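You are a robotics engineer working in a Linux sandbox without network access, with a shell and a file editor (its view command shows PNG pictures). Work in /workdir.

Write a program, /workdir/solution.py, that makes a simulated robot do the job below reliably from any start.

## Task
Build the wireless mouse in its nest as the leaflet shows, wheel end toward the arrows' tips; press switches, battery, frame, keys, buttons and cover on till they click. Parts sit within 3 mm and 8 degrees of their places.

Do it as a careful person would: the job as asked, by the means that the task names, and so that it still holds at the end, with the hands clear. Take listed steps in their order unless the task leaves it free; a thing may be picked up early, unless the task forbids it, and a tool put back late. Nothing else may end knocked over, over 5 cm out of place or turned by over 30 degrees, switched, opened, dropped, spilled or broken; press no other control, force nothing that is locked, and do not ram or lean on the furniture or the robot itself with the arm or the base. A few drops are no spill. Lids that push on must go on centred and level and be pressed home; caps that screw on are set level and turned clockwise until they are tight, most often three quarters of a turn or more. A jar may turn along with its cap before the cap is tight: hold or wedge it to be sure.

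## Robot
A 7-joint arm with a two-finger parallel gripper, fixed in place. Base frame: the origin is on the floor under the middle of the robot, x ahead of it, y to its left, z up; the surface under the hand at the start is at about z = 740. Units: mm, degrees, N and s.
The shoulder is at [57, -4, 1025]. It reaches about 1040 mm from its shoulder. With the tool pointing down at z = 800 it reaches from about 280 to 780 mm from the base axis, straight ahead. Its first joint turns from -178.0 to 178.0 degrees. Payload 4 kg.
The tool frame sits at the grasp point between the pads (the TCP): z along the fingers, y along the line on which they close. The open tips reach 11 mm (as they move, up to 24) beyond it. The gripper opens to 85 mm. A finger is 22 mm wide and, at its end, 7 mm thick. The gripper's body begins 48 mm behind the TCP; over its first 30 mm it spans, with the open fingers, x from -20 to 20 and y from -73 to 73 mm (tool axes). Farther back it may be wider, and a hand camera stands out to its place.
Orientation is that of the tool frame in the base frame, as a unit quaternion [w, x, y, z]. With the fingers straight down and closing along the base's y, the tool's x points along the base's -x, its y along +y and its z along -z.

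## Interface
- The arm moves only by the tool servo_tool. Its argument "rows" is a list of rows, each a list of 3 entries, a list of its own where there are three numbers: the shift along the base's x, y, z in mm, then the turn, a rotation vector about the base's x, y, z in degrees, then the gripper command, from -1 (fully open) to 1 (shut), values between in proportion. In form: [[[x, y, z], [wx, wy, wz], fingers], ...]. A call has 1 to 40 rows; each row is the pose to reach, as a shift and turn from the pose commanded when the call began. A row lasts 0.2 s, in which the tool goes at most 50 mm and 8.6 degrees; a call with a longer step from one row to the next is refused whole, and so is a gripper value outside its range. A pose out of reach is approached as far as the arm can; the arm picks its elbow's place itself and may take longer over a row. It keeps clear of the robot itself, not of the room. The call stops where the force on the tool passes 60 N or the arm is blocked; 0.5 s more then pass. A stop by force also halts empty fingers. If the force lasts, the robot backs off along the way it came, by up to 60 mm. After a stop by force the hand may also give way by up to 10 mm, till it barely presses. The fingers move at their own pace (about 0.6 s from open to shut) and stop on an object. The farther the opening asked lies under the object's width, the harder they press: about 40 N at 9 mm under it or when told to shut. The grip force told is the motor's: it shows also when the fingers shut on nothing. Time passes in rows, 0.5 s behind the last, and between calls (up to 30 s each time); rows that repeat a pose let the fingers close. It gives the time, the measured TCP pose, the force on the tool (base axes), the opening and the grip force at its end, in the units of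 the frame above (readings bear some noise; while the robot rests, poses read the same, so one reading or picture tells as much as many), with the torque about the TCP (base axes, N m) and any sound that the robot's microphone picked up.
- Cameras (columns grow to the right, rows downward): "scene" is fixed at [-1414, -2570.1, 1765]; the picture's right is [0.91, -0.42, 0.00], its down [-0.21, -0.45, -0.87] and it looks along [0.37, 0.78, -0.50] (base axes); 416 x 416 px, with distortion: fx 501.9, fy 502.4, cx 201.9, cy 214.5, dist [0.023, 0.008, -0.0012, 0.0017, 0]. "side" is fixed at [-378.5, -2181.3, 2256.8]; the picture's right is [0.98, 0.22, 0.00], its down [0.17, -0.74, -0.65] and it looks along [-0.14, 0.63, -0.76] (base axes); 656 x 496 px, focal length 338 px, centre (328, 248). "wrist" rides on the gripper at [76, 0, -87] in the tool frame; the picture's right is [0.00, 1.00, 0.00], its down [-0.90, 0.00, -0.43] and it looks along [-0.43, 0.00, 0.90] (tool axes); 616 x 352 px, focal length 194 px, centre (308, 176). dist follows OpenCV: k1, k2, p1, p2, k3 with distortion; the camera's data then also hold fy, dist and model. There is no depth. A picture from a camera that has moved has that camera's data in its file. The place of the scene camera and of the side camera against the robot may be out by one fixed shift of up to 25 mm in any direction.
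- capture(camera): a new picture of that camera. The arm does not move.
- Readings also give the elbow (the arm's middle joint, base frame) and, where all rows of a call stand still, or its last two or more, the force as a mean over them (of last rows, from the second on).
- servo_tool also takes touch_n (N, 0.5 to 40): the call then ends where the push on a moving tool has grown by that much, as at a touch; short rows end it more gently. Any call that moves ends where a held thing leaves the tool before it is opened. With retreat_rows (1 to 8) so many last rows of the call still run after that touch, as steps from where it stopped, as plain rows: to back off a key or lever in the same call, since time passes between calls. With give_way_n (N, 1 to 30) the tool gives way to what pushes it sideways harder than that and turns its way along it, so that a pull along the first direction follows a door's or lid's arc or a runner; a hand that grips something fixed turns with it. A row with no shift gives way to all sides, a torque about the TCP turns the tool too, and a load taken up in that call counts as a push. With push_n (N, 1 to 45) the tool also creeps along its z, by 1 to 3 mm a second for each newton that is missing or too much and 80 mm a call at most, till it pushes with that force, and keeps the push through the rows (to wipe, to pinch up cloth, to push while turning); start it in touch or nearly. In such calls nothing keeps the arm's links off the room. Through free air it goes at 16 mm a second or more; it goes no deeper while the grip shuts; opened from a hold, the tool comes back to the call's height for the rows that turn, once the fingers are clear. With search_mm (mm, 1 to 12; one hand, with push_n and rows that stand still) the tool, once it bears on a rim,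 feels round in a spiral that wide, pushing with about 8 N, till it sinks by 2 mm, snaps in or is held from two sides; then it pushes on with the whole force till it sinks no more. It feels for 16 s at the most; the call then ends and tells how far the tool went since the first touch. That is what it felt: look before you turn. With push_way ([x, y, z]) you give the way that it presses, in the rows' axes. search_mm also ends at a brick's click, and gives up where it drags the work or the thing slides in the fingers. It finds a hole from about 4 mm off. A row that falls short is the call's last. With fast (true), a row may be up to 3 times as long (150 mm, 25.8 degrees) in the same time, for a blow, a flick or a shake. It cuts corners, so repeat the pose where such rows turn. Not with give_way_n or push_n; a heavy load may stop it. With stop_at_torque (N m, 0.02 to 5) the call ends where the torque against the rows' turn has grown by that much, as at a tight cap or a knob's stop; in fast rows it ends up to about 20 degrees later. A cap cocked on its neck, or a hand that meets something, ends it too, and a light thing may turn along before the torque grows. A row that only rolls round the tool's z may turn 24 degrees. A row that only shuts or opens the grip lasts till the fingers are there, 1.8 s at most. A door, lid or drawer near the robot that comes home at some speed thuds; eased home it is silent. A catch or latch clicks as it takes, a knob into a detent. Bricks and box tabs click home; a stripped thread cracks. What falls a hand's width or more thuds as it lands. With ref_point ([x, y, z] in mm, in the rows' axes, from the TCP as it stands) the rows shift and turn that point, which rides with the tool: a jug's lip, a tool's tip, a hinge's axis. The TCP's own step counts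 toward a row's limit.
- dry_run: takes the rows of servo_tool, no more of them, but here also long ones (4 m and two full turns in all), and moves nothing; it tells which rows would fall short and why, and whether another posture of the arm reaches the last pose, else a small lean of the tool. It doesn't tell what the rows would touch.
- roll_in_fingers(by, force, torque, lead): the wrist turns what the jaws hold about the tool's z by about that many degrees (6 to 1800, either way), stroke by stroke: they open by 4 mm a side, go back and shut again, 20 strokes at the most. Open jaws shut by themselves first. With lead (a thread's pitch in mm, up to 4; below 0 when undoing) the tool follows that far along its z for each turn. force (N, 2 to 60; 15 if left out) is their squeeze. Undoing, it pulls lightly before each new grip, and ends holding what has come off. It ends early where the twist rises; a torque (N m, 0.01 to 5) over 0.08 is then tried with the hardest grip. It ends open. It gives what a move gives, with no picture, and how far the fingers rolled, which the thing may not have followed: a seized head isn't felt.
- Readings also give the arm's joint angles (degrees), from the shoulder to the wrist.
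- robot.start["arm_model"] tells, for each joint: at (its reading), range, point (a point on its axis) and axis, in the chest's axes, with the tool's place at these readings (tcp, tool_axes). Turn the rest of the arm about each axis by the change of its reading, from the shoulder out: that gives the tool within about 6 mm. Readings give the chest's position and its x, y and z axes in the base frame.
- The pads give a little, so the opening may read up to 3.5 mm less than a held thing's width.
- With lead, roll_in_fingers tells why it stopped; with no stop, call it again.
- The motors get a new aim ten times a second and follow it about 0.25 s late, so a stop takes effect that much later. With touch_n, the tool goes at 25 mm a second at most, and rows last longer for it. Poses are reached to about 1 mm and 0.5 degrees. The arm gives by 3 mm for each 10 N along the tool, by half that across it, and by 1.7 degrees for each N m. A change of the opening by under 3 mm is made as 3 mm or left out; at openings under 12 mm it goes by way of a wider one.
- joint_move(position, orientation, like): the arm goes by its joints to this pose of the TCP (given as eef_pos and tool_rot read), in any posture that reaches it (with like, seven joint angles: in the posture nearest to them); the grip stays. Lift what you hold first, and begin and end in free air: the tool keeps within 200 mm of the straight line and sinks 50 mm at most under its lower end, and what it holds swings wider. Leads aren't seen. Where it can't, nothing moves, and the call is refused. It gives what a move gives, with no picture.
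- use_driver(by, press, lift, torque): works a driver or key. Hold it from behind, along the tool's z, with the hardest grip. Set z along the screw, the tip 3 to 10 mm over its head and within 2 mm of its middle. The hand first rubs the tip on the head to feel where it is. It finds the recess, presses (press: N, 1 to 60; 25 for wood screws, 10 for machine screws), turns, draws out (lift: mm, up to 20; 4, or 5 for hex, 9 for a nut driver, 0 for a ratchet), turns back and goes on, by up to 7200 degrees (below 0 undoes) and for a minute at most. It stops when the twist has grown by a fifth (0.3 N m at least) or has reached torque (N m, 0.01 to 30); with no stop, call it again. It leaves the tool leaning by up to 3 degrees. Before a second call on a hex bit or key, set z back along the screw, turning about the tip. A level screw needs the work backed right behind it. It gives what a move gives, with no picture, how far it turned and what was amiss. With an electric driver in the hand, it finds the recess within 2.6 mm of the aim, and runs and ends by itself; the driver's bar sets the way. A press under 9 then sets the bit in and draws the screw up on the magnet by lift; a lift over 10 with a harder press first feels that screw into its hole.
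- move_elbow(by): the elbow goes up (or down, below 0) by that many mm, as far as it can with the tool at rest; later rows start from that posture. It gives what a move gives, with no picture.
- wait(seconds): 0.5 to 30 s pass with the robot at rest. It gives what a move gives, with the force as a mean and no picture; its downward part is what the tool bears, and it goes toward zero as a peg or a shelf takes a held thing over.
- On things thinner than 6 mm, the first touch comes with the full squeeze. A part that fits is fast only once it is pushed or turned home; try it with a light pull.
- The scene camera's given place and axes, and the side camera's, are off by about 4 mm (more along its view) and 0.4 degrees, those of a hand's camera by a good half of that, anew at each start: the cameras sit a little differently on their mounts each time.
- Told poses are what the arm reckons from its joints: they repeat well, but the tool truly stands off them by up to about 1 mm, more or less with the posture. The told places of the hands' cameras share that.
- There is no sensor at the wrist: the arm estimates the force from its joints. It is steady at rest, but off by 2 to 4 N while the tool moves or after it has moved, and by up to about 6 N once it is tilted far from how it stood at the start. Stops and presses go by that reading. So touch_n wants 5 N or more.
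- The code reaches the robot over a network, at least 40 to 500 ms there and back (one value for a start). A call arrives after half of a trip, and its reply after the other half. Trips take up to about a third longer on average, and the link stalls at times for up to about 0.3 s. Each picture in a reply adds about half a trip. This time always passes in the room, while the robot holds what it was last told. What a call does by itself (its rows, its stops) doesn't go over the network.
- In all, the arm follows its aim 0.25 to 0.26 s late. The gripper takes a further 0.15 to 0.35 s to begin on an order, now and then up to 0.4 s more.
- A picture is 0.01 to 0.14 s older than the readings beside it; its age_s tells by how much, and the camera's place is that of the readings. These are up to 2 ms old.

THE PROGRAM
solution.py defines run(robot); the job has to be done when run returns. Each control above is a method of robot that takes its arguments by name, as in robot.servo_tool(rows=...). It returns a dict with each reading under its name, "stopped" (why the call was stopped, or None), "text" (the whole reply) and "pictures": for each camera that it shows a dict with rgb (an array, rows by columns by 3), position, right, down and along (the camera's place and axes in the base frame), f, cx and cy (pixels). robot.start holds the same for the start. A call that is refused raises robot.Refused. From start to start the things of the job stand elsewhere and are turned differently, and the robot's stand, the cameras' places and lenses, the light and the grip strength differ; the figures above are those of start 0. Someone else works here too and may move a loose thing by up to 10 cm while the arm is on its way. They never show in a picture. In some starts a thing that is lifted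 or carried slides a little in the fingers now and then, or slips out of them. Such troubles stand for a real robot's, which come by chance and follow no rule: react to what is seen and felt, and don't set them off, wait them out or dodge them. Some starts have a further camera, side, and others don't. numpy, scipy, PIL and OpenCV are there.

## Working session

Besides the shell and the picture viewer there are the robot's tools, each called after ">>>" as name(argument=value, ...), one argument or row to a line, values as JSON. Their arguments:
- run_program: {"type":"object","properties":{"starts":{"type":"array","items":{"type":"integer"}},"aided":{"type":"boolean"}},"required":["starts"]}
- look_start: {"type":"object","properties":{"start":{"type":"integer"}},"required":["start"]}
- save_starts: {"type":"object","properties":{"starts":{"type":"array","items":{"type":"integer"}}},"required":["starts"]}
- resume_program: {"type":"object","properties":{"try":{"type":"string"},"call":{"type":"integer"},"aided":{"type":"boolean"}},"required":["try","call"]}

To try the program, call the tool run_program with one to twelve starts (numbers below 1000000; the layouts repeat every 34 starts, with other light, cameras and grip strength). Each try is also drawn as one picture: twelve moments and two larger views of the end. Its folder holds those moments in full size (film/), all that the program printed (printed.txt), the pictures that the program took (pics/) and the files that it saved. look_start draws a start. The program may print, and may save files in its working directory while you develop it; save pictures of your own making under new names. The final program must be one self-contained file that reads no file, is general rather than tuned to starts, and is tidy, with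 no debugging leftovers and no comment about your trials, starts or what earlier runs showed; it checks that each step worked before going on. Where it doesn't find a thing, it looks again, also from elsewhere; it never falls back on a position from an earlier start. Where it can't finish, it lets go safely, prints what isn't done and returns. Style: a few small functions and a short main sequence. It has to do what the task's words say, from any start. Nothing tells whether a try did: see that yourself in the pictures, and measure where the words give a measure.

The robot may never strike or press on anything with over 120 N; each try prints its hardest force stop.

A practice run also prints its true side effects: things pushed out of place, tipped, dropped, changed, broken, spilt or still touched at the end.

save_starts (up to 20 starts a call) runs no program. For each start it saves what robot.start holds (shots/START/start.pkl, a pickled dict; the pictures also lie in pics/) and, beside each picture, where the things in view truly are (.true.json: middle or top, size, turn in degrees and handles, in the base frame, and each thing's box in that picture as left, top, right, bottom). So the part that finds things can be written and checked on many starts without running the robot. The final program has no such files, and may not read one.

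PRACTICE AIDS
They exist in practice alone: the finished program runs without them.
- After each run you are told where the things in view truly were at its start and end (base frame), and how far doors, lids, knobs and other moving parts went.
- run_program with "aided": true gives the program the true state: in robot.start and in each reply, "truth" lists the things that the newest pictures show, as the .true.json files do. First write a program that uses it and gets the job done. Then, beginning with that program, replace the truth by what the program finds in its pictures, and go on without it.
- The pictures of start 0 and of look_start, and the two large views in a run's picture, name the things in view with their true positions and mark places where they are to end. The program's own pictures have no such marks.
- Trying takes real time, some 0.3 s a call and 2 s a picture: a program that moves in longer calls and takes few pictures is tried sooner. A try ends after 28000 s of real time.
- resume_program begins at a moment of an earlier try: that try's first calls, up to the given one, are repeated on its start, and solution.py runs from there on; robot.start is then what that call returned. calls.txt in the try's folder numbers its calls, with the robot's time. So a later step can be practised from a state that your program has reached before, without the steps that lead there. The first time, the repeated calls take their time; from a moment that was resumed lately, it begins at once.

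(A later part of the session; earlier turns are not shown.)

View /workdir/v/a.png

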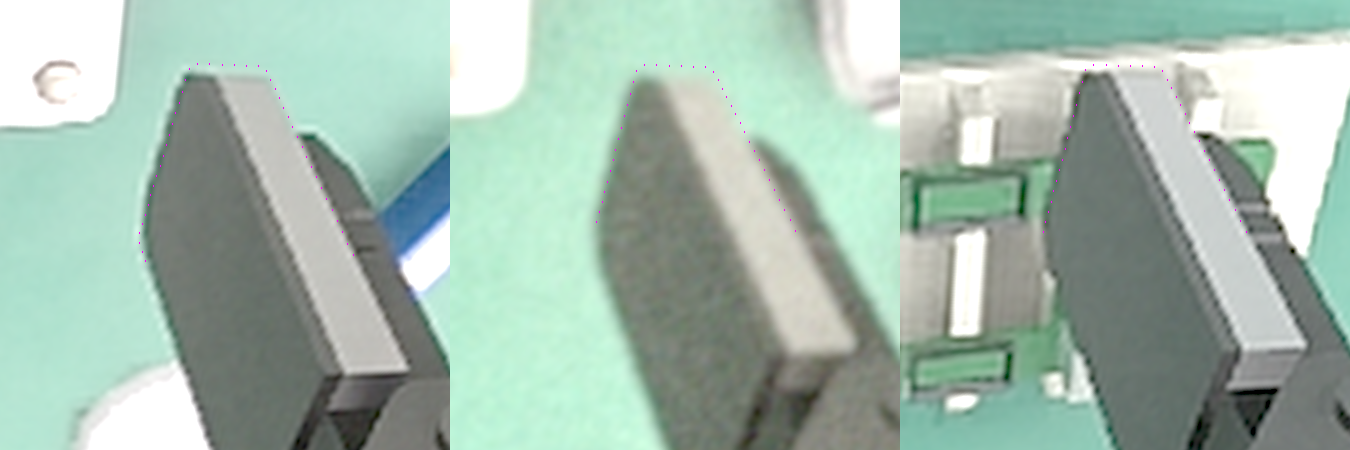

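```bash
cd /workdir; ls; cat mk.sh; wc -l src/*
```

```text
P5.pkl
P5b.pkl
P5c.pkl
P5d.pkl
P5e.pkl
base_lib.py
d1.py
ld.py
m1.py
m2.py
m3.py
m4.py
m5.py
mk.sh
off.py
pics
rl.py
runs
shots
show_true.py
solution.py
src
start0
t1.py
t10.py
t2.py
t3.py
t4.py
t5.py
t6.py
t7.py
t8.py
t9.py
v
vt.py
#!/bin/bash
cd /workdir; cat src/[a-k]_*.py $@ src/dev.py > solution.py; python -c "import solution"
   59 src/a_geo.py
   82 src/b_shapes.py
  131 src/c_view.py
  125 src/d_parts.py
   37 src/dev.py
  122 src/e_arm.py
  137 src/f_bench.py
   98 src/g_handle.py
   70 src/h_fit.py
   22 src/x_dyn.py
   70 src/x_survey.py
  953 total
```

```bash
cd /workdir; cat src/a_geo.py src/b_shapes.py src/c_view.py
```

```text
"""Builds the wireless mouse in its nest, guided by the hand camera."""
import itertools

import cv2
import numpy as np
from scipy.spatial import ConvexHull
from scipy.spatial.transform import Rotation


class Trouble(Exception):
    """A step did not work."""


# ---------------------------------------------------------------- poses (4 x 4, mm and degrees)

def shift(x=0.0, y=0.0, z=0.0):
    T = np.eye(4)
    T[:3, 3] = x, y, z
    return T


def turn(x=0.0, y=0.0, z=0.0):
    """The turn with this rotation vector."""
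    T = np.eye(4)
    T[:3, :3] = cv2.Rodrigues(np.radians([x, y, z]))[0]
    return T


def at(x, y, z, yaw=0.0):
    return shift(x, y, z) @ turn(z=yaw)


def hand(x, y, z, heading, lean=0.0):
    """A tool pose with the camera's side toward heading and the fingers leaning that way."""
    return at(x, y, z, heading) @ turn(y=-lean) @ turn(x=180)


inv = np.linalg.inv


def apply(T, points):
    return np.asarray(points, float) @ T[:3, :3].T + T[:3, 3]


def rotvec(T):
    return Rotation.from_matrix(T[:3, :3]).as_rotvec(degrees=True)


def wrap(angle):
    return (angle + 180) % 360 - 180


def bearing(v):
    return np.degrees(np.arctan2(v[1], v[0]))


def apart(A, B):
    """Level distance between two poses."""
    return np.linalg.norm(A[:2, 3] - B[:2, 3])


# ---------------------------------------------------------------- shapes

def rect(x, y, width, length):
    return np.array([[-1, -1], [1, -1], [1, 1], [-1, 1]]) * [width / 2, length / 2] + [x, y]


def disc(x, y, radius, corners=16):
    angles = np.arange(corners) * 2 * np.pi / corners
    return np.c_[np.cos(angles), np.sin(angles)] * radius + [x, y]


def both_sides(half):
    half = np.array(half, float)
    return np.r_[half, half[::-1] * [-1, 1, 1][:half.shape[1]]]


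def level(outline, *heights):
    """The outline's corners at each of these heights."""
    return np.vstack([np.c_[outline, np.full(len(outline), z)] for z in heights])


def box(x, y, width, length, foot, top):
    return level(rect(x, y, width, length), foot, top)


class Shape:
    """A thing as the camera sees it, made of convex solids and flat marks.

    Sharp solids show all their edges and smooth ones their outline; hollow ones hide nothing, blocks only hide.
    """

    def __init__(self, sharp=(), smooth=(), hollow=(), blocks=(), marks=()):
        self.corners = np.vstack([*sharp, *smooth, *hollow, *blocks, *marks])
        self.hulls = [ConvexHull(solid) for solid in [*sharp, *smooth, *blocks]]
        drawn = [*enumerate(self.hulls[:len(sharp) + len(smooth)]), *((-1, ConvexHull(solid)) for solid in hollow)]
        up = np.array([0.0, 0.0, 1.0])
        edges = [(a, b, up, -up, False, -1) for mark in marks for a, b in zip(mark, np.roll(mark, 1, 0))]
        for k, hull in drawn:
            for (face, j), other in np.ndenumerate(hull.neighbors):
                n1, n2 = hull.equations[[face, other], :3]
                if other > face and n1 @ n2 < 0.99999:
                    ends = hull.points[np.delete(hull.simplices[face], j)]
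                    edges.append((*ends, n1, n2, 0 <= k < len(sharp) and n1 @ n2 < 0.7, k))
        samples = []
        for a, b, *rest in edges:
            length = np.linalg.norm(b - a)
            count = int(length / 1.3) + 1
            samples += [(a + (b - a) * (i + 0.5) / count, (b - a) / length, *rest) for i in range(count)]
        self.points, self.ways, self.n1, self.n2, self.sharp, self.owner = map(np.array, zip(*samples))

    def hides(self, points, eye, owner=-1):
        """Which of these points are hidden from the eye by the shape."""
        rays = eye - points
        hidden = np.zeros(len(points), bool)
        for k, hull in enumerate(self.hulls):
            height = points @ hull.equations[:, :3].T + hull.equations[:, 3] + 0.02
            slope = rays @ hull.equations[:, :3].T + 1e-9
            enter = np.where(slope < 0, -height / slope, 0).max(1)
            leave = np.where(slope > 0, -height / slope, 1).min(1)
            hidden |= (leave > np.maximum(enter, 0)) & (owner != k)
        return hidden

    def edges(self, eye):
        """Points on the edges that show from the eye, and the edges' directions."""
        front1, front2 = (((eye - self.points) * n).sum(1) > 0 for n in (self.n1, self.n2))
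        shown = np.flatnonzero((front1 != front2) | (front1 & self.sharp))
        shown = shown[~self.hides(self.points[shown], eye, self.owner[shown])]
        return self.points[shown], self.ways[shown]


def tip_depth(gap):
    """How far the finger tips reach beyond the TCP at this opening."""
    return np.sqrt(57.15 ** 2 - (gap / 2 - 5.6) ** 2) - 32.75


def finger_shape(gap):
    tip = tip_depth(gap)
    pads = [box(0, side * (gap / 2 + 3.5), 21.4, 7, tip - 37.5, tip - 1.5) for side in (-1, 1)]
    links = [box(0, side * (gap / 2 + 11), 17, 8, tip - 45, tip - 8) for side in (-1, 1)]
    return Shape(smooth=pads, blocks=links + [box(0, 0, 42, 150, -70, tip - 36)])


# ---------------------------------------------------------------- pictures

MOUNT = shift(75.7, 0, -87) @ turn(y=-25.5) @ turn(z=90)    # the hand camera's nominal place on the tool
MAT = np.array([0.45, 1.0, 0.78])                           # the table's green; colours are scaled to it


class View:
    """A picture of the hand camera, with the poses of the tool and the camera."""

    def __init__(self, picture, tool, mount, gap, held=None):
        self.rgb = picture["rgb"].astype(np.float32)
        self.light = (self.rgb / 255) ** 2.2
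        self.focal, self.centre = picture["f"], np.array([picture["cx"], picture["cy"]]) - 0.5
        self.size = np.array(self.rgb.shape[1::-1])
        self.tool, self.camera, self.fingers = tool, tool @ mount, finger_shape(gap)
        soft = cv2.GaussianBlur(self.rgb, (0, 0), 0.6) + 4
        red, green, blue = soft[..., 0] / soft[..., 1], soft[..., 1], soft[..., 2] / soft[..., 1]
        mat = (red < 0.7) & (blue > 0.6) & (blue < 1) & (green > 45)
        self.colour = soft * MAT / (np.median(soft[mat], 0) if mat.any() else 110 * MAT)
        self.tint = self.colour[..., ::2] / self.colour[..., 1:2]
        self.thing = np.linalg.norm(self.tint - MAT[::2], axis=2) > 0.17
        gripper = np.zeros(green.shape, np.uint8)
        for points in [hull.points for hull in self.fingers.hulls] + ([] if held is None else [held]):
            cv2.fillConvexPoly(gripper, cv2.convexHull(self.project(apply(tool, points)).astype(np.int32)), 1)
        self.open = cv2.dilate(gripper, np.ones((7, 7)), borderValue=1) == 0

    def project(self, points, camera=None):
        local = apply(inv(self.camera if camera is None else camera), points)
        return local[..., :2] / np.maximum(local[..., 2:], 1) * self.focal + self.centre

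    def ground(self, pixels, z):
        """Where the rays through these pixels meet the level z."""
        rays = np.c_[(pixels - self.centre) / self.focal, np.ones(len(pixels))] @ self.camera[:3, :3].T
        eye = self.camera[:3, 3]
        return eye + rays * (z - eye[2]) / np.minimum(rays[:, 2:], -0.05)

    def read(self, layer, points):
        """A layer's values where these points show."""
        u, v = np.moveaxis(np.clip(np.rint(self.project(points)), 0, self.size - 1).astype(int), -1, 0)
        return layer[v, u]

    def blobs(self, z):
        """The things that show whole on the mat: (middle, size and colour, outline in the picture)."""
        _, labels, stats, _ = cv2.connectedComponentsWithStats((self.thing | ~self.open).astype(np.uint8))
        for label in 1 + np.flatnonzero((stats[1:, 4] >= 6) & (stats[1:, 4] < 20000)):
            v, u = np.nonzero(labels == label)
            points = self.ground(np.c_[u, v], z)
            if self.open[v, u].all() and self.slant(points.mean(0)) < 1.25:
                width, length = np.sqrt(12 * np.abs(np.linalg.eigvalsh(np.cov(points[:, :2].T))))
                vivid = np.linalg.norm(self.tint[v, u] - MAT[::2], axis=1)
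                red, green, blue = self.colour[v, u][vivid >= np.median(vivid)].mean(0)
                outline = cv2.convexHull(np.c_[u, v].astype(np.float32))
                yield points.mean(0), np.array([length, width, red / green, blue / green, green]), outline

    def slant(self, points):
        """The tangent of the angle between straight down and the line of sight to these points."""
        rays = points - self.camera[:3, 3]
        return np.linalg.norm(rays[..., :2], axis=-1) / -rays[..., 2]

    def match(self, shape, pose, others, reach):
        """Pairs a shape's edges with the picture's: (points, pixels found, normals, strengths)."""
        eye = self.camera[:3, 3]
        points, ways = shape.edges(apply(inv(pose), eye))
        for other, place in [*others, (self.fingers, self.tool)]:
            if other is not shape or place is not pose:
                shown = ~other.hides(apply(inv(place) @ pose, points), apply(inv(place), eye))
                points, ways = points[shown], ways[shown]
        pixels = self.project(apply(pose, points))
        along = self.project(apply(pose, points + ways)) - pixels
        scale = np.linalg.norm(along, axis=1)
        keep = (pixels > 4).all(1) & (pixels < self.size - 5).all(1) & (scale > 0.25 * np.median(np.r_[scale, 0]))
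        points, pixels, along = points[keep], pixels[keep], along[keep] / scale[keep, None]
        if not keep.any():
            raise Trouble("it is out of sight")
        normals = along[:, ::-1] * [-1, 1]
        steps = np.arange(-reach - 1, reach + 1.01, 0.25)
        lines = pixels[:, None] + steps[:, None] * normals[:, None]
        profile = sum(cv2.remap(self.light, (lines + s * along[:, None]).astype(np.float32), None, cv2.INTER_CUBIC)
                      for s in (-0.6, 0, 0.6)) / 3
        rise = np.linalg.norm(profile[:, 4:] - profile[:, :-4], axis=2)
        before, here, after, steps = rise[:, :-2], rise[:, 1:-1], rise[:, 2:], steps[3:-3]
        merit = (here >= before) * (here > after) * here ** 0.35 * np.exp(-0.5 * (steps / (0.6 * reach)) ** 2)
        best = np.arange(len(merit)), merit.argmax(1)
        a, b, c = before[best], here[best], after[best]
        offset = steps[best[1]] + np.clip(0.125 * (a - c) / np.minimum(a - 2 * b + c, -1e-9), -0.2, 0.2)
        grey = 255 * np.maximum(profile.mean((1, 2)), 0.003) ** (1 / 2.2)
        contrast = b * 116 * (grey / 255) ** -1.2
        strength = np.clip((contrast - 3) / (6 + 0.1 * grey), 0, 1) * (merit[best] > 0)
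        return points, pixels + offset[:, None] * normals, normals, strength


def align(scene, spread, reaches):
    """Finds the values that lay the models' edges on the pictures', and tells which share of them fits.

    scene(values) lists (view, camera, shape, pose, other bodies); spread is how far each value may be off zero.
    """
    values, spread = np.zeros(len(spread)), np.array(spread, float)
    for reach in reaches:
        pairs = []
        for view, camera, shape, pose, others in scene(values):
            view.camera = camera
            pairs.append(view.match(shape, pose, others, reach))

        def misfit(trial):
            return np.concatenate([((view.project(apply(pose, points), camera) - found) * normals).sum(1)
                                   for (view, camera, _, pose, _), (points, found, normals, _) in zip(scene(trial), pairs)])

        first, strength = misfit(values), np.concatenate([pair[3] for pair in pairs])
        slopes = np.stack([(misfit(values + nudge) - first) / 0.01 for nudge in 0.01 * np.eye(len(values))], 1)
        step = np.zeros(len(values))
        for _ in range(6):
            weighted = slopes.T * strength / (1 + ((first + slopes @ step) / (0.3 * reach)) ** 2)
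            step = -np.linalg.solve(weighted @ slopes + np.diag(spread ** -2), weighted @ first + values / spread ** 2)
        values = values + step
    return values, np.mean(strength * np.exp(-((first + slopes @ step) / 0.6) ** 2))


def nudged(pose, values, axes=np.eye(4)):
    """The pose, shifted along and turned about these axes through its own origin."""
    frame = axes.copy()
    frame[:3, 3] = pose[:3, 3]
    return frame @ shift(*values[:3]) @ turn(*values[3:6]) @ inv(frame) @ pose


def fit(shape, pose, views, spread, others=(), axes=np.eye(4), reaches=(4, 3, 2, 1.5, 1.25)):
    """The pose near the given one at which the shape fits the pictures, and how well (0 to 1)."""
    values, score = align(lambda v: [(view, view.camera, shape, nudged(pose, v, axes), others) for view in views],
                          spread, reaches)
    return nudged(pose, values, axes), score
```

```bash
cd /workdir; cat src/d_parts.py src/e_arm.py
```

```text
# ---------------------------------------------------------------- the parts (x right, y to the wheel end, z from the foot)

def inset(outline, by):
    sides = np.roll(outline, -1, 0) - outline
    inward = sides[:, ::-1] * [-1, 1] / np.linalg.norm(sides, axis=1)[:, None]
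    before = np.roll(inward, 1, 0)
    return outline + by * (inward + before) / (1 + (inward * before).sum(1))[:, None]


def grip(x, y, z, heading, width, lean=0.0):
    """A hold on a part: the pose of the middle of the finger tips, and the part's width there."""
    return hand(x, y, z, heading, lean), width


class Part:
    """signs: ranges of a blob's length, width, red and blue tint and brightness.

    rests: the ways it lies (its pose over the table, and the corners of what it lies on).
    hold: the grip for fitting it; others: further grips, for moving it on the table.
    """

    def __init__(self, name, shape, signs, hold, others=(), rests=None, turns=(0,), lying_hold=None):
        self.name, self.shape, self.signs = name, shape, np.reshape(signs, (5, 2))
        self.hold, self.others, self.turns, self.lying_hold = hold, others, turns, lying_hold
        self.rests = rests or [(np.eye(4), np.empty((0, 3)))]

    def resembles(self, signs):
        return np.all((self.signs[:, 0] <= signs) & (signs <= self.signs[:, 1]))


OUTLINE = both_sides([[7.6, -57], [16.6, -53], [23.6, -46.3], [27.7, -35.2], [29, -18.2], [28.65, 0], [27.9, 20],
                      [26.9, 37], [23.1, 47.4], [17.5, 54], [7.9, 56.3]])
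SIDES = (-1, 1)
NOTHING = np.empty((0, 3))
NEST = Shape(marks=[level(rect(0, 0, 103.1, 154.9), 0)]
             + [level([[s * 41 - 6, 24], [s * 41 + 6, 24], [s * 41, 44.1]], 0) for s in SIDES])
POCKETS = [(0, -3.7, 20.6, 14.8, 5.4), (0, -21.5, 36.6, 13.9, 7.1)] + [(x, -37.1, 10.8, 10.6, 7.3) for x in (-14, 0, 14)]
BOTTOM = Part(
    "bottom",
    Shape(hollow=[np.r_[level(OUTLINE, 0, 7), level(inset(OUTLINE, 2.5), 10.4)]],
          sharp=[box(s * 16.45, 24.3, 2.3, 33.9, 2.4, 7.8) for s in SIDES] + [box(s * 8, 33.3, 5.5, 7.4, 2.4, 18) for s in SIDES],
          marks=[level(rect(x, y, w + 2.2, l + 2.2), top) for x, y, w, l, top in POCKETS]),
    [96, 125, 48, 66, 0.7, 1.0, 0.88, 1.1, 0, 0.76], grip(0, -5, 1.5, 90, 57.6))
LENS = Part(
    "lens", Shape(sharp=[box(0, 0, 19.9, 13.8, 0, 3.6), box(0, 0, 9.7, 7.4, 3.6, 12.5)]),
    [15, 29, 11, 23, 0.6, 0.88, 0.84, 1.02, 1.0, 3], grip(0, 0, 6.8, 0, 7.4),
    [grip(0, 0, 0.8, 0, 13.8), grip(0, 0, 0.8, 90, 19.9)], turns=(0, 180))
BOARD = Part(
    "board",
    Shape(sharp=[box(-13.45, -5, 10.8, 13.8, 1.6, 9.2), box(14.55, -5, 6.9, 12, 1.6, 6.8)],
          smooth=[box(x, y, 8.25, 15.07, 1.6, 3.7) for x, y in ((-16.4, 17), (16.4, 17), (0, -5))],
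          marks=[level(both_sides([[19.5, -27], [21, -25.5], [21, 26.8], [11.2, 26.8], [11.2, 3.4]]), 1.2),
                 level(rect(0, -19, 12.4, 10), 1.6)] + [level(disc(s * 16.4, -21, 1.8, 8), 1.6) for s in SIDES]),
    [62, 84, 55, 72, 0.6, 0.95, 0.7, 0.93, 0.7, 3], grip(-17, -5, 5, 0, 13.8), [grip(-13.45, -5, 4.5, 0, 13.8)],
    rests=[(shift(0, 8, 12), box(0, 0, 60, 68, 0, 4))])
SWITCH = Part(
    "switch", Shape(sharp=[box(0, 0, 5.9, 12.6, 0, 7)]),
    [10, 22, 5, 18, 1.1, 4, 0.72, 1.05, 0, 3], grip(0, 0, 3, 0, 12.6), [grip(0, 0, 1, 90, 5.9)],
    rests=[(shift(-3.5, 0, 2.95) @ turn(y=90), NOTHING), (np.eye(4), NOTHING)], turns=(0, 180))
WHEEL = Part(
    "wheel", Shape(smooth=[apply(turn(y=90), level(disc(0, 0, 12.9, 24), -3.4, 3.4))]),
    [40, 58, 39, 52, 0.74, 1.05, 0.75, 0.93, 0.8, 3], grip(0, 0, 4.5, 90, 6.8), [grip(0, 0, -2, 0, 25.8)],
    rests=[(shift(0, 0, 18.6), box(0, 0, 43.7, 43.7, 0, 3.3))], turns=(0, 180))
WEIGHT = Part(
    "weight", Shape(sharp=[level(disc(0, 0, 4.8, 20), 0, 13.8)]),
    [8, 26, 8, 16, 0.62, 1.12, 0, 0.76, 0, 3], grip(0, 0, 6, 0, 9.8), turns=range(0, 360, 30))
BATTERY = Part(
    "battery", Shape(smooth=[box(0, 0, 35.2, 12.6, 0, 12.5)], marks=[level(rect(0, 0, 22.1, 8.1), 12.5)]),
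    [32, 48, 11, 30, 0, 0.8, 1.12, 4, 0, 3], grip(0, 0, 8.8, 90, 35.2), [grip(0, 0, 2, 0, 12.6)], turns=(0, 180))
FRAME = Part(
    "frame",
    Shape(smooth=[level(OUTLINE, 0, 11.6), level(both_sides([[18.6, 51], [17.5, 54], [7.9, 56.3]]), 8.6, 15.4)],
          sharp=[box(0, 7.5, 10, 23.5, 11.6, 15)],
          marks=[level(both_sides([[12.5, -43.4], [15.7, -42.1], [16.9, -39], [16.9, -15.7], [15.7, -12.6], [12.5, -11.3]]), 11.6),
                 level(rect(0, 33.4, 9.3, 28.2), 11.6)]),
    [98, 128, 54, 70, 0.7, 1.0, 0.88, 1.1, 0.7, 1.4], grip(0, -3, 2, 90, 57.6))
KEY = Part(
    "key", Shape(sharp=[box(0, 0, 6.7, 8.6, 0, 15.1)]),
    [7, 27, 6, 20, 1.02, 4, 0, 0.72, 0, 3], grip(0, -5.5, 8, 90, 6.7), [grip(0, 0, 3, 0, 8.6)],
    rests=[(shift(-7.55, 0, 3.35) @ turn(y=90), NOTHING), (np.eye(4), NOTHING)], turns=(0, 180))
BUTTON_TOP = np.array([[11.8, -27.8, 15.8], [10.3, -14.8, 15.3], [11.8, -0.6, 10], [11.5, 15, 6.5], [11.5, 27.8, 3],
                       [-4.2, 27.4, 3.8], [-7.3, 24.2, 3.4], [-9.7, 14.8, 3.1], [-10.6, -6.1, 3.9], [-11.45, -27.9, 5.2],
                       [-0.4, -27.8, 12.3]])
LEFT, RIGHT = (Part(
    name, Shape(smooth=[np.r_[BUTTON_TOP, BUTTON_TOP * [1, 1, 0]] * [s, 1, 1]]),
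    [49, 74, 18, 38, 0.7, 1.0, 0.88, 1.08, 1.3, 4], grip(0, 0, 0.6, 0, 55.6), [grip(0, -10, 0.8, 90, 22.6)])
    for name, s in (("left button", 1), ("right button", -1)))
COVER = Part(
    "cover",
    Shape(smooth=[np.r_[level(both_sides([[7.55, -26.2], [16.3, -22.4], [22.8, -15.8], [27.5, -4], [29.1, 12.4], [28.6, 26.5]]), 0, 5.1),
                        both_sides([[4, 26.2, 16.5], [12.2, 26.2, 14.9], [21.8, 26.2, 10.8], [4, 10, 16.6], [13, 10, 14.5],
                                    [21, 10, 10.5], [4, -3, 14.5], [13, -3, 12.5], [7.2, -15.4, 11.5]])]]),
    [49, 70, 45, 60, 0.7, 1.0, 0.9, 1.08, 1.2, 4], grip(0, 13, 0.8, 90, 58), [grip(0, 0, 0.8, 0, 52.7)])
PARTS = [BOTTOM, LENS, BOARD, SWITCH, WHEEL, WEIGHT, BATTERY, FRAME, KEY, LEFT, RIGHT, COVER]


def upright(pose):
    return pose[2, 2] > 0.95


def recognise(part, view, middle, outline, table):
    """The pose of a part that a blob shows, and how well it fits."""
    def overlap(pixels):
        hull = cv2.convexHull(pixels.astype(np.float32))
        both = cv2.intersectConvexConvex(hull, outline)[0]
        return both / (cv2.contourArea(hull) + cv2.contourArea(outline) - both)

    def centroid(pixels):
        moments = cv2.moments(cv2.convexHull(pixels.astype(np.float32)))
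        return view.ground(np.array([[moments["m10"], moments["m01"]]]) / moments["m00"], middle[2])[0]

    guesses = []
    for rest, stand in part.rests:
        corners = np.r_[apply(rest, part.shape.corners), stand]
        places = [at(*middle[:2], table, yaw) for yaw in range(0, 360, 6)]
        places = [shift(*centroid(outline) - centroid(view.project(apply(place, corners)))) @ place for place in places]
        merits = np.array([overlap(view.project(apply(place, corners))) for place in places])
        peaks = [i for i in np.argsort(-merits) if merits[i] >= np.take(merits, range(i - 4, i + 5), mode="wrap").max()]
        guesses += [places[i] @ rest for i in peaks[:4]]
    return max((fit(part.shape, guess, [view], ON_TABLE, reaches=(3, 2, 1.5, 1.25)) for guess in guesses), key=lambda f: f[1])


ON_TABLE = [3, 3, 0.01, 0.01, 0.01, 8]


# ---------------------------------------------------------------- the arm

def told_pose(reading):
    pose = shift(*reading["eef_pos"])
    pose[:3, :3] = Rotation.from_quat(np.roll(reading["tool_rot"], -1)).as_matrix()
    return pose


def told_camera(picture):
    pose = shift(*picture["position"])
    pose[:3, :3] = Rotation.from_matrix(np.stack([picture[k] for k in ("right", "down", "along")], 1)).as_matrix()
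    return pose


def raised(pose, by):
    return shift(z=by) @ pose


class Arm:
    """Moves the tool by way of (radius, bearing, height, twist, lean) about the first joint, and takes pictures."""

    def __init__(self, robot):
        self.robot, self.reading = robot, robot.start
        model = robot.start["arm_model"]
        joints = np.array(model["point"]) + robot.start["chest position"]
        self.shoulder = np.r_[joints[0, :2], joints[1, 2]]
        self.span = np.linalg.norm(joints[3] - joints[1]) + np.linalg.norm(joints[5] - joints[3])
        self.hand_length = np.linalg.norm(np.subtract(model["tcp"], model["point"][5]))
        self.aim, self.twist, self.fingers = self.tool, 0.0, -1.0
        self.mount, self.offsets = MOUNT, []
        self.part, self.held = None, None       # what the fingers hold, and its pose in the tool frame

    @property
    def tool(self):
        return told_pose(self.reading)

    @property
    def gap(self):
        return self.reading["finger_gap"]

    def polar(self, pose):
        out = pose[:2, 3] - self.shoulder[:2]
        heading = bearing([-pose[1, 1], pose[0, 1]])
        lean = rotvec(turn(x=180) @ turn(z=-heading) @ pose)
        return np.array([np.linalg.norm(out), bearing(out), pose[2, 3], wrap(heading - bearing(out)), *lean])

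    def unpolar(self, radius, angle, z, twist=0.0, *lean):
        return at(*self.shoulder[:2], 0, angle) @ at(radius, 0, z, twist) @ turn(x=180) @ turn(*lean)

    def reaches(self, pose):
        wrist = apply(pose, [0, 0, -self.hand_length])
        return 270 < np.linalg.norm(wrist - self.shoulder) < self.span - 14

    def path(self, poses, pace=45.0):
        """Even steps from the present aim through these poses, each with its twist."""
        here, steps = self.polar(self.aim), []
        here[3] = self.twist + wrap(here[3] - self.twist)
        for pose in poses:
            there = self.polar(pose)
            if abs(wrap(there[3] - here[3])) < 15:
                there[3] = here[3] + wrap(there[3] - here[3])
            change = there - here
            length = np.linalg.norm([change[0], np.radians(change[1]) * max(here[0], there[0]), change[2]])
            count = int(max(length / pace, np.hypot(change[1] + change[3], np.linalg.norm(change[4:])) / 7.5)) + 1
            steps += [(self.unpolar(*point), point[3]) for point in np.linspace(here, there, count + 1)[1:]]
            here = there
        return steps

    def servo(self, steps, **options):
        """One call along these steps; tells why it stopped, if it did."""
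        rows = [[(pose - self.aim)[:3, 3].tolist(), rotvec(pose @ inv(self.aim)).tolist(), self.fingers] for pose, _ in steps]
        self.reading = self.robot.servo_tool(rows=rows, **options)
        self.aim, self.twist = steps[-1]
        miss = np.r_[(self.tool - self.aim)[:3, 3], rotvec(self.tool @ inv(self.aim))]
        lost = self.reading["stopped"] or options.get("push_n") or np.linalg.norm(miss) > 4
        self.aim = nudged(self.aim, miss if lost else 0.25 * miss)
        if self.reading["stopped"] or options or lost: log("    servo", options, miss, self.reading["stopped"], self.reading["wrist_force"], self.gap, extra(self.reading))
        return self.reading["stopped"]

    def go(self, *poses, pace=45.0):
        """Moves through free air and comes to rest."""
        steps = self.path(poses, pace)
        for first in range(0, len(steps), 20):
            some = steps[first:first + 20]
            if self.servo(some + some[-1:] * 2):
                raise Trouble(self.reading["stopped"])
        if np.linalg.norm((self.tool - poses[-1])[:3, 3]) > 5:
            raise Trouble("the arm fell short")

    def feel(self, pose, force, pace=1.0):
        """Moves slowly toward the pose; tells whether it met something on the way."""
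        pace = max(pace, np.linalg.norm((pose - self.aim)[:3, 3]) / 36)
        steps = self.path([pose], pace)
        return bool(self.servo(steps + steps[-1:] * 2, touch_n=force))

    def land(self, pose):
        """Comes to rest right on the pose: the joints stick, so it may take a few approaches."""
        for _ in range(5):
            self.go(pose, pace=6)
            if apart(self.tool, pose) < 0.35:
                break
            self.go(raised(pose, 4))

    def open(self, gap):
        self.fingers = float(np.clip(1 - gap / 42.5, -1, 1))
        self.servo([(self.aim, self.twist)] * 3)

    def home(self, angle):
        pose = self.unpolar(430, angle, 1040)
        self.reading = self.robot.joint_move(position=pose[:3, 3].tolist(), like=[angle, 20, 0, 85, 0, 80, 0],
                                             orientation=np.roll(Rotation.from_matrix(pose[:3, :3]).as_quat(), 1).tolist())
        self.aim, self.twist = self.tool, 0.0

    def view(self, picture=None):
        """A new view. The camera's told pose is finer than the tool's, but has an offset of its own."""
        picture = picture or self.robot.capture(camera="wrist")["pictures"]["wrist"]
        tool = told_camera(picture) @ inv(MOUNT)
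        self.offsets.append((tool - self.tool)[:3, 3])
        held = apply(self.held, self.part.shape.corners) if self.part else None
        return View(picture, shift(*-np.median(self.offsets, 0)) @ tool, self.mount, self.gap, held)
```

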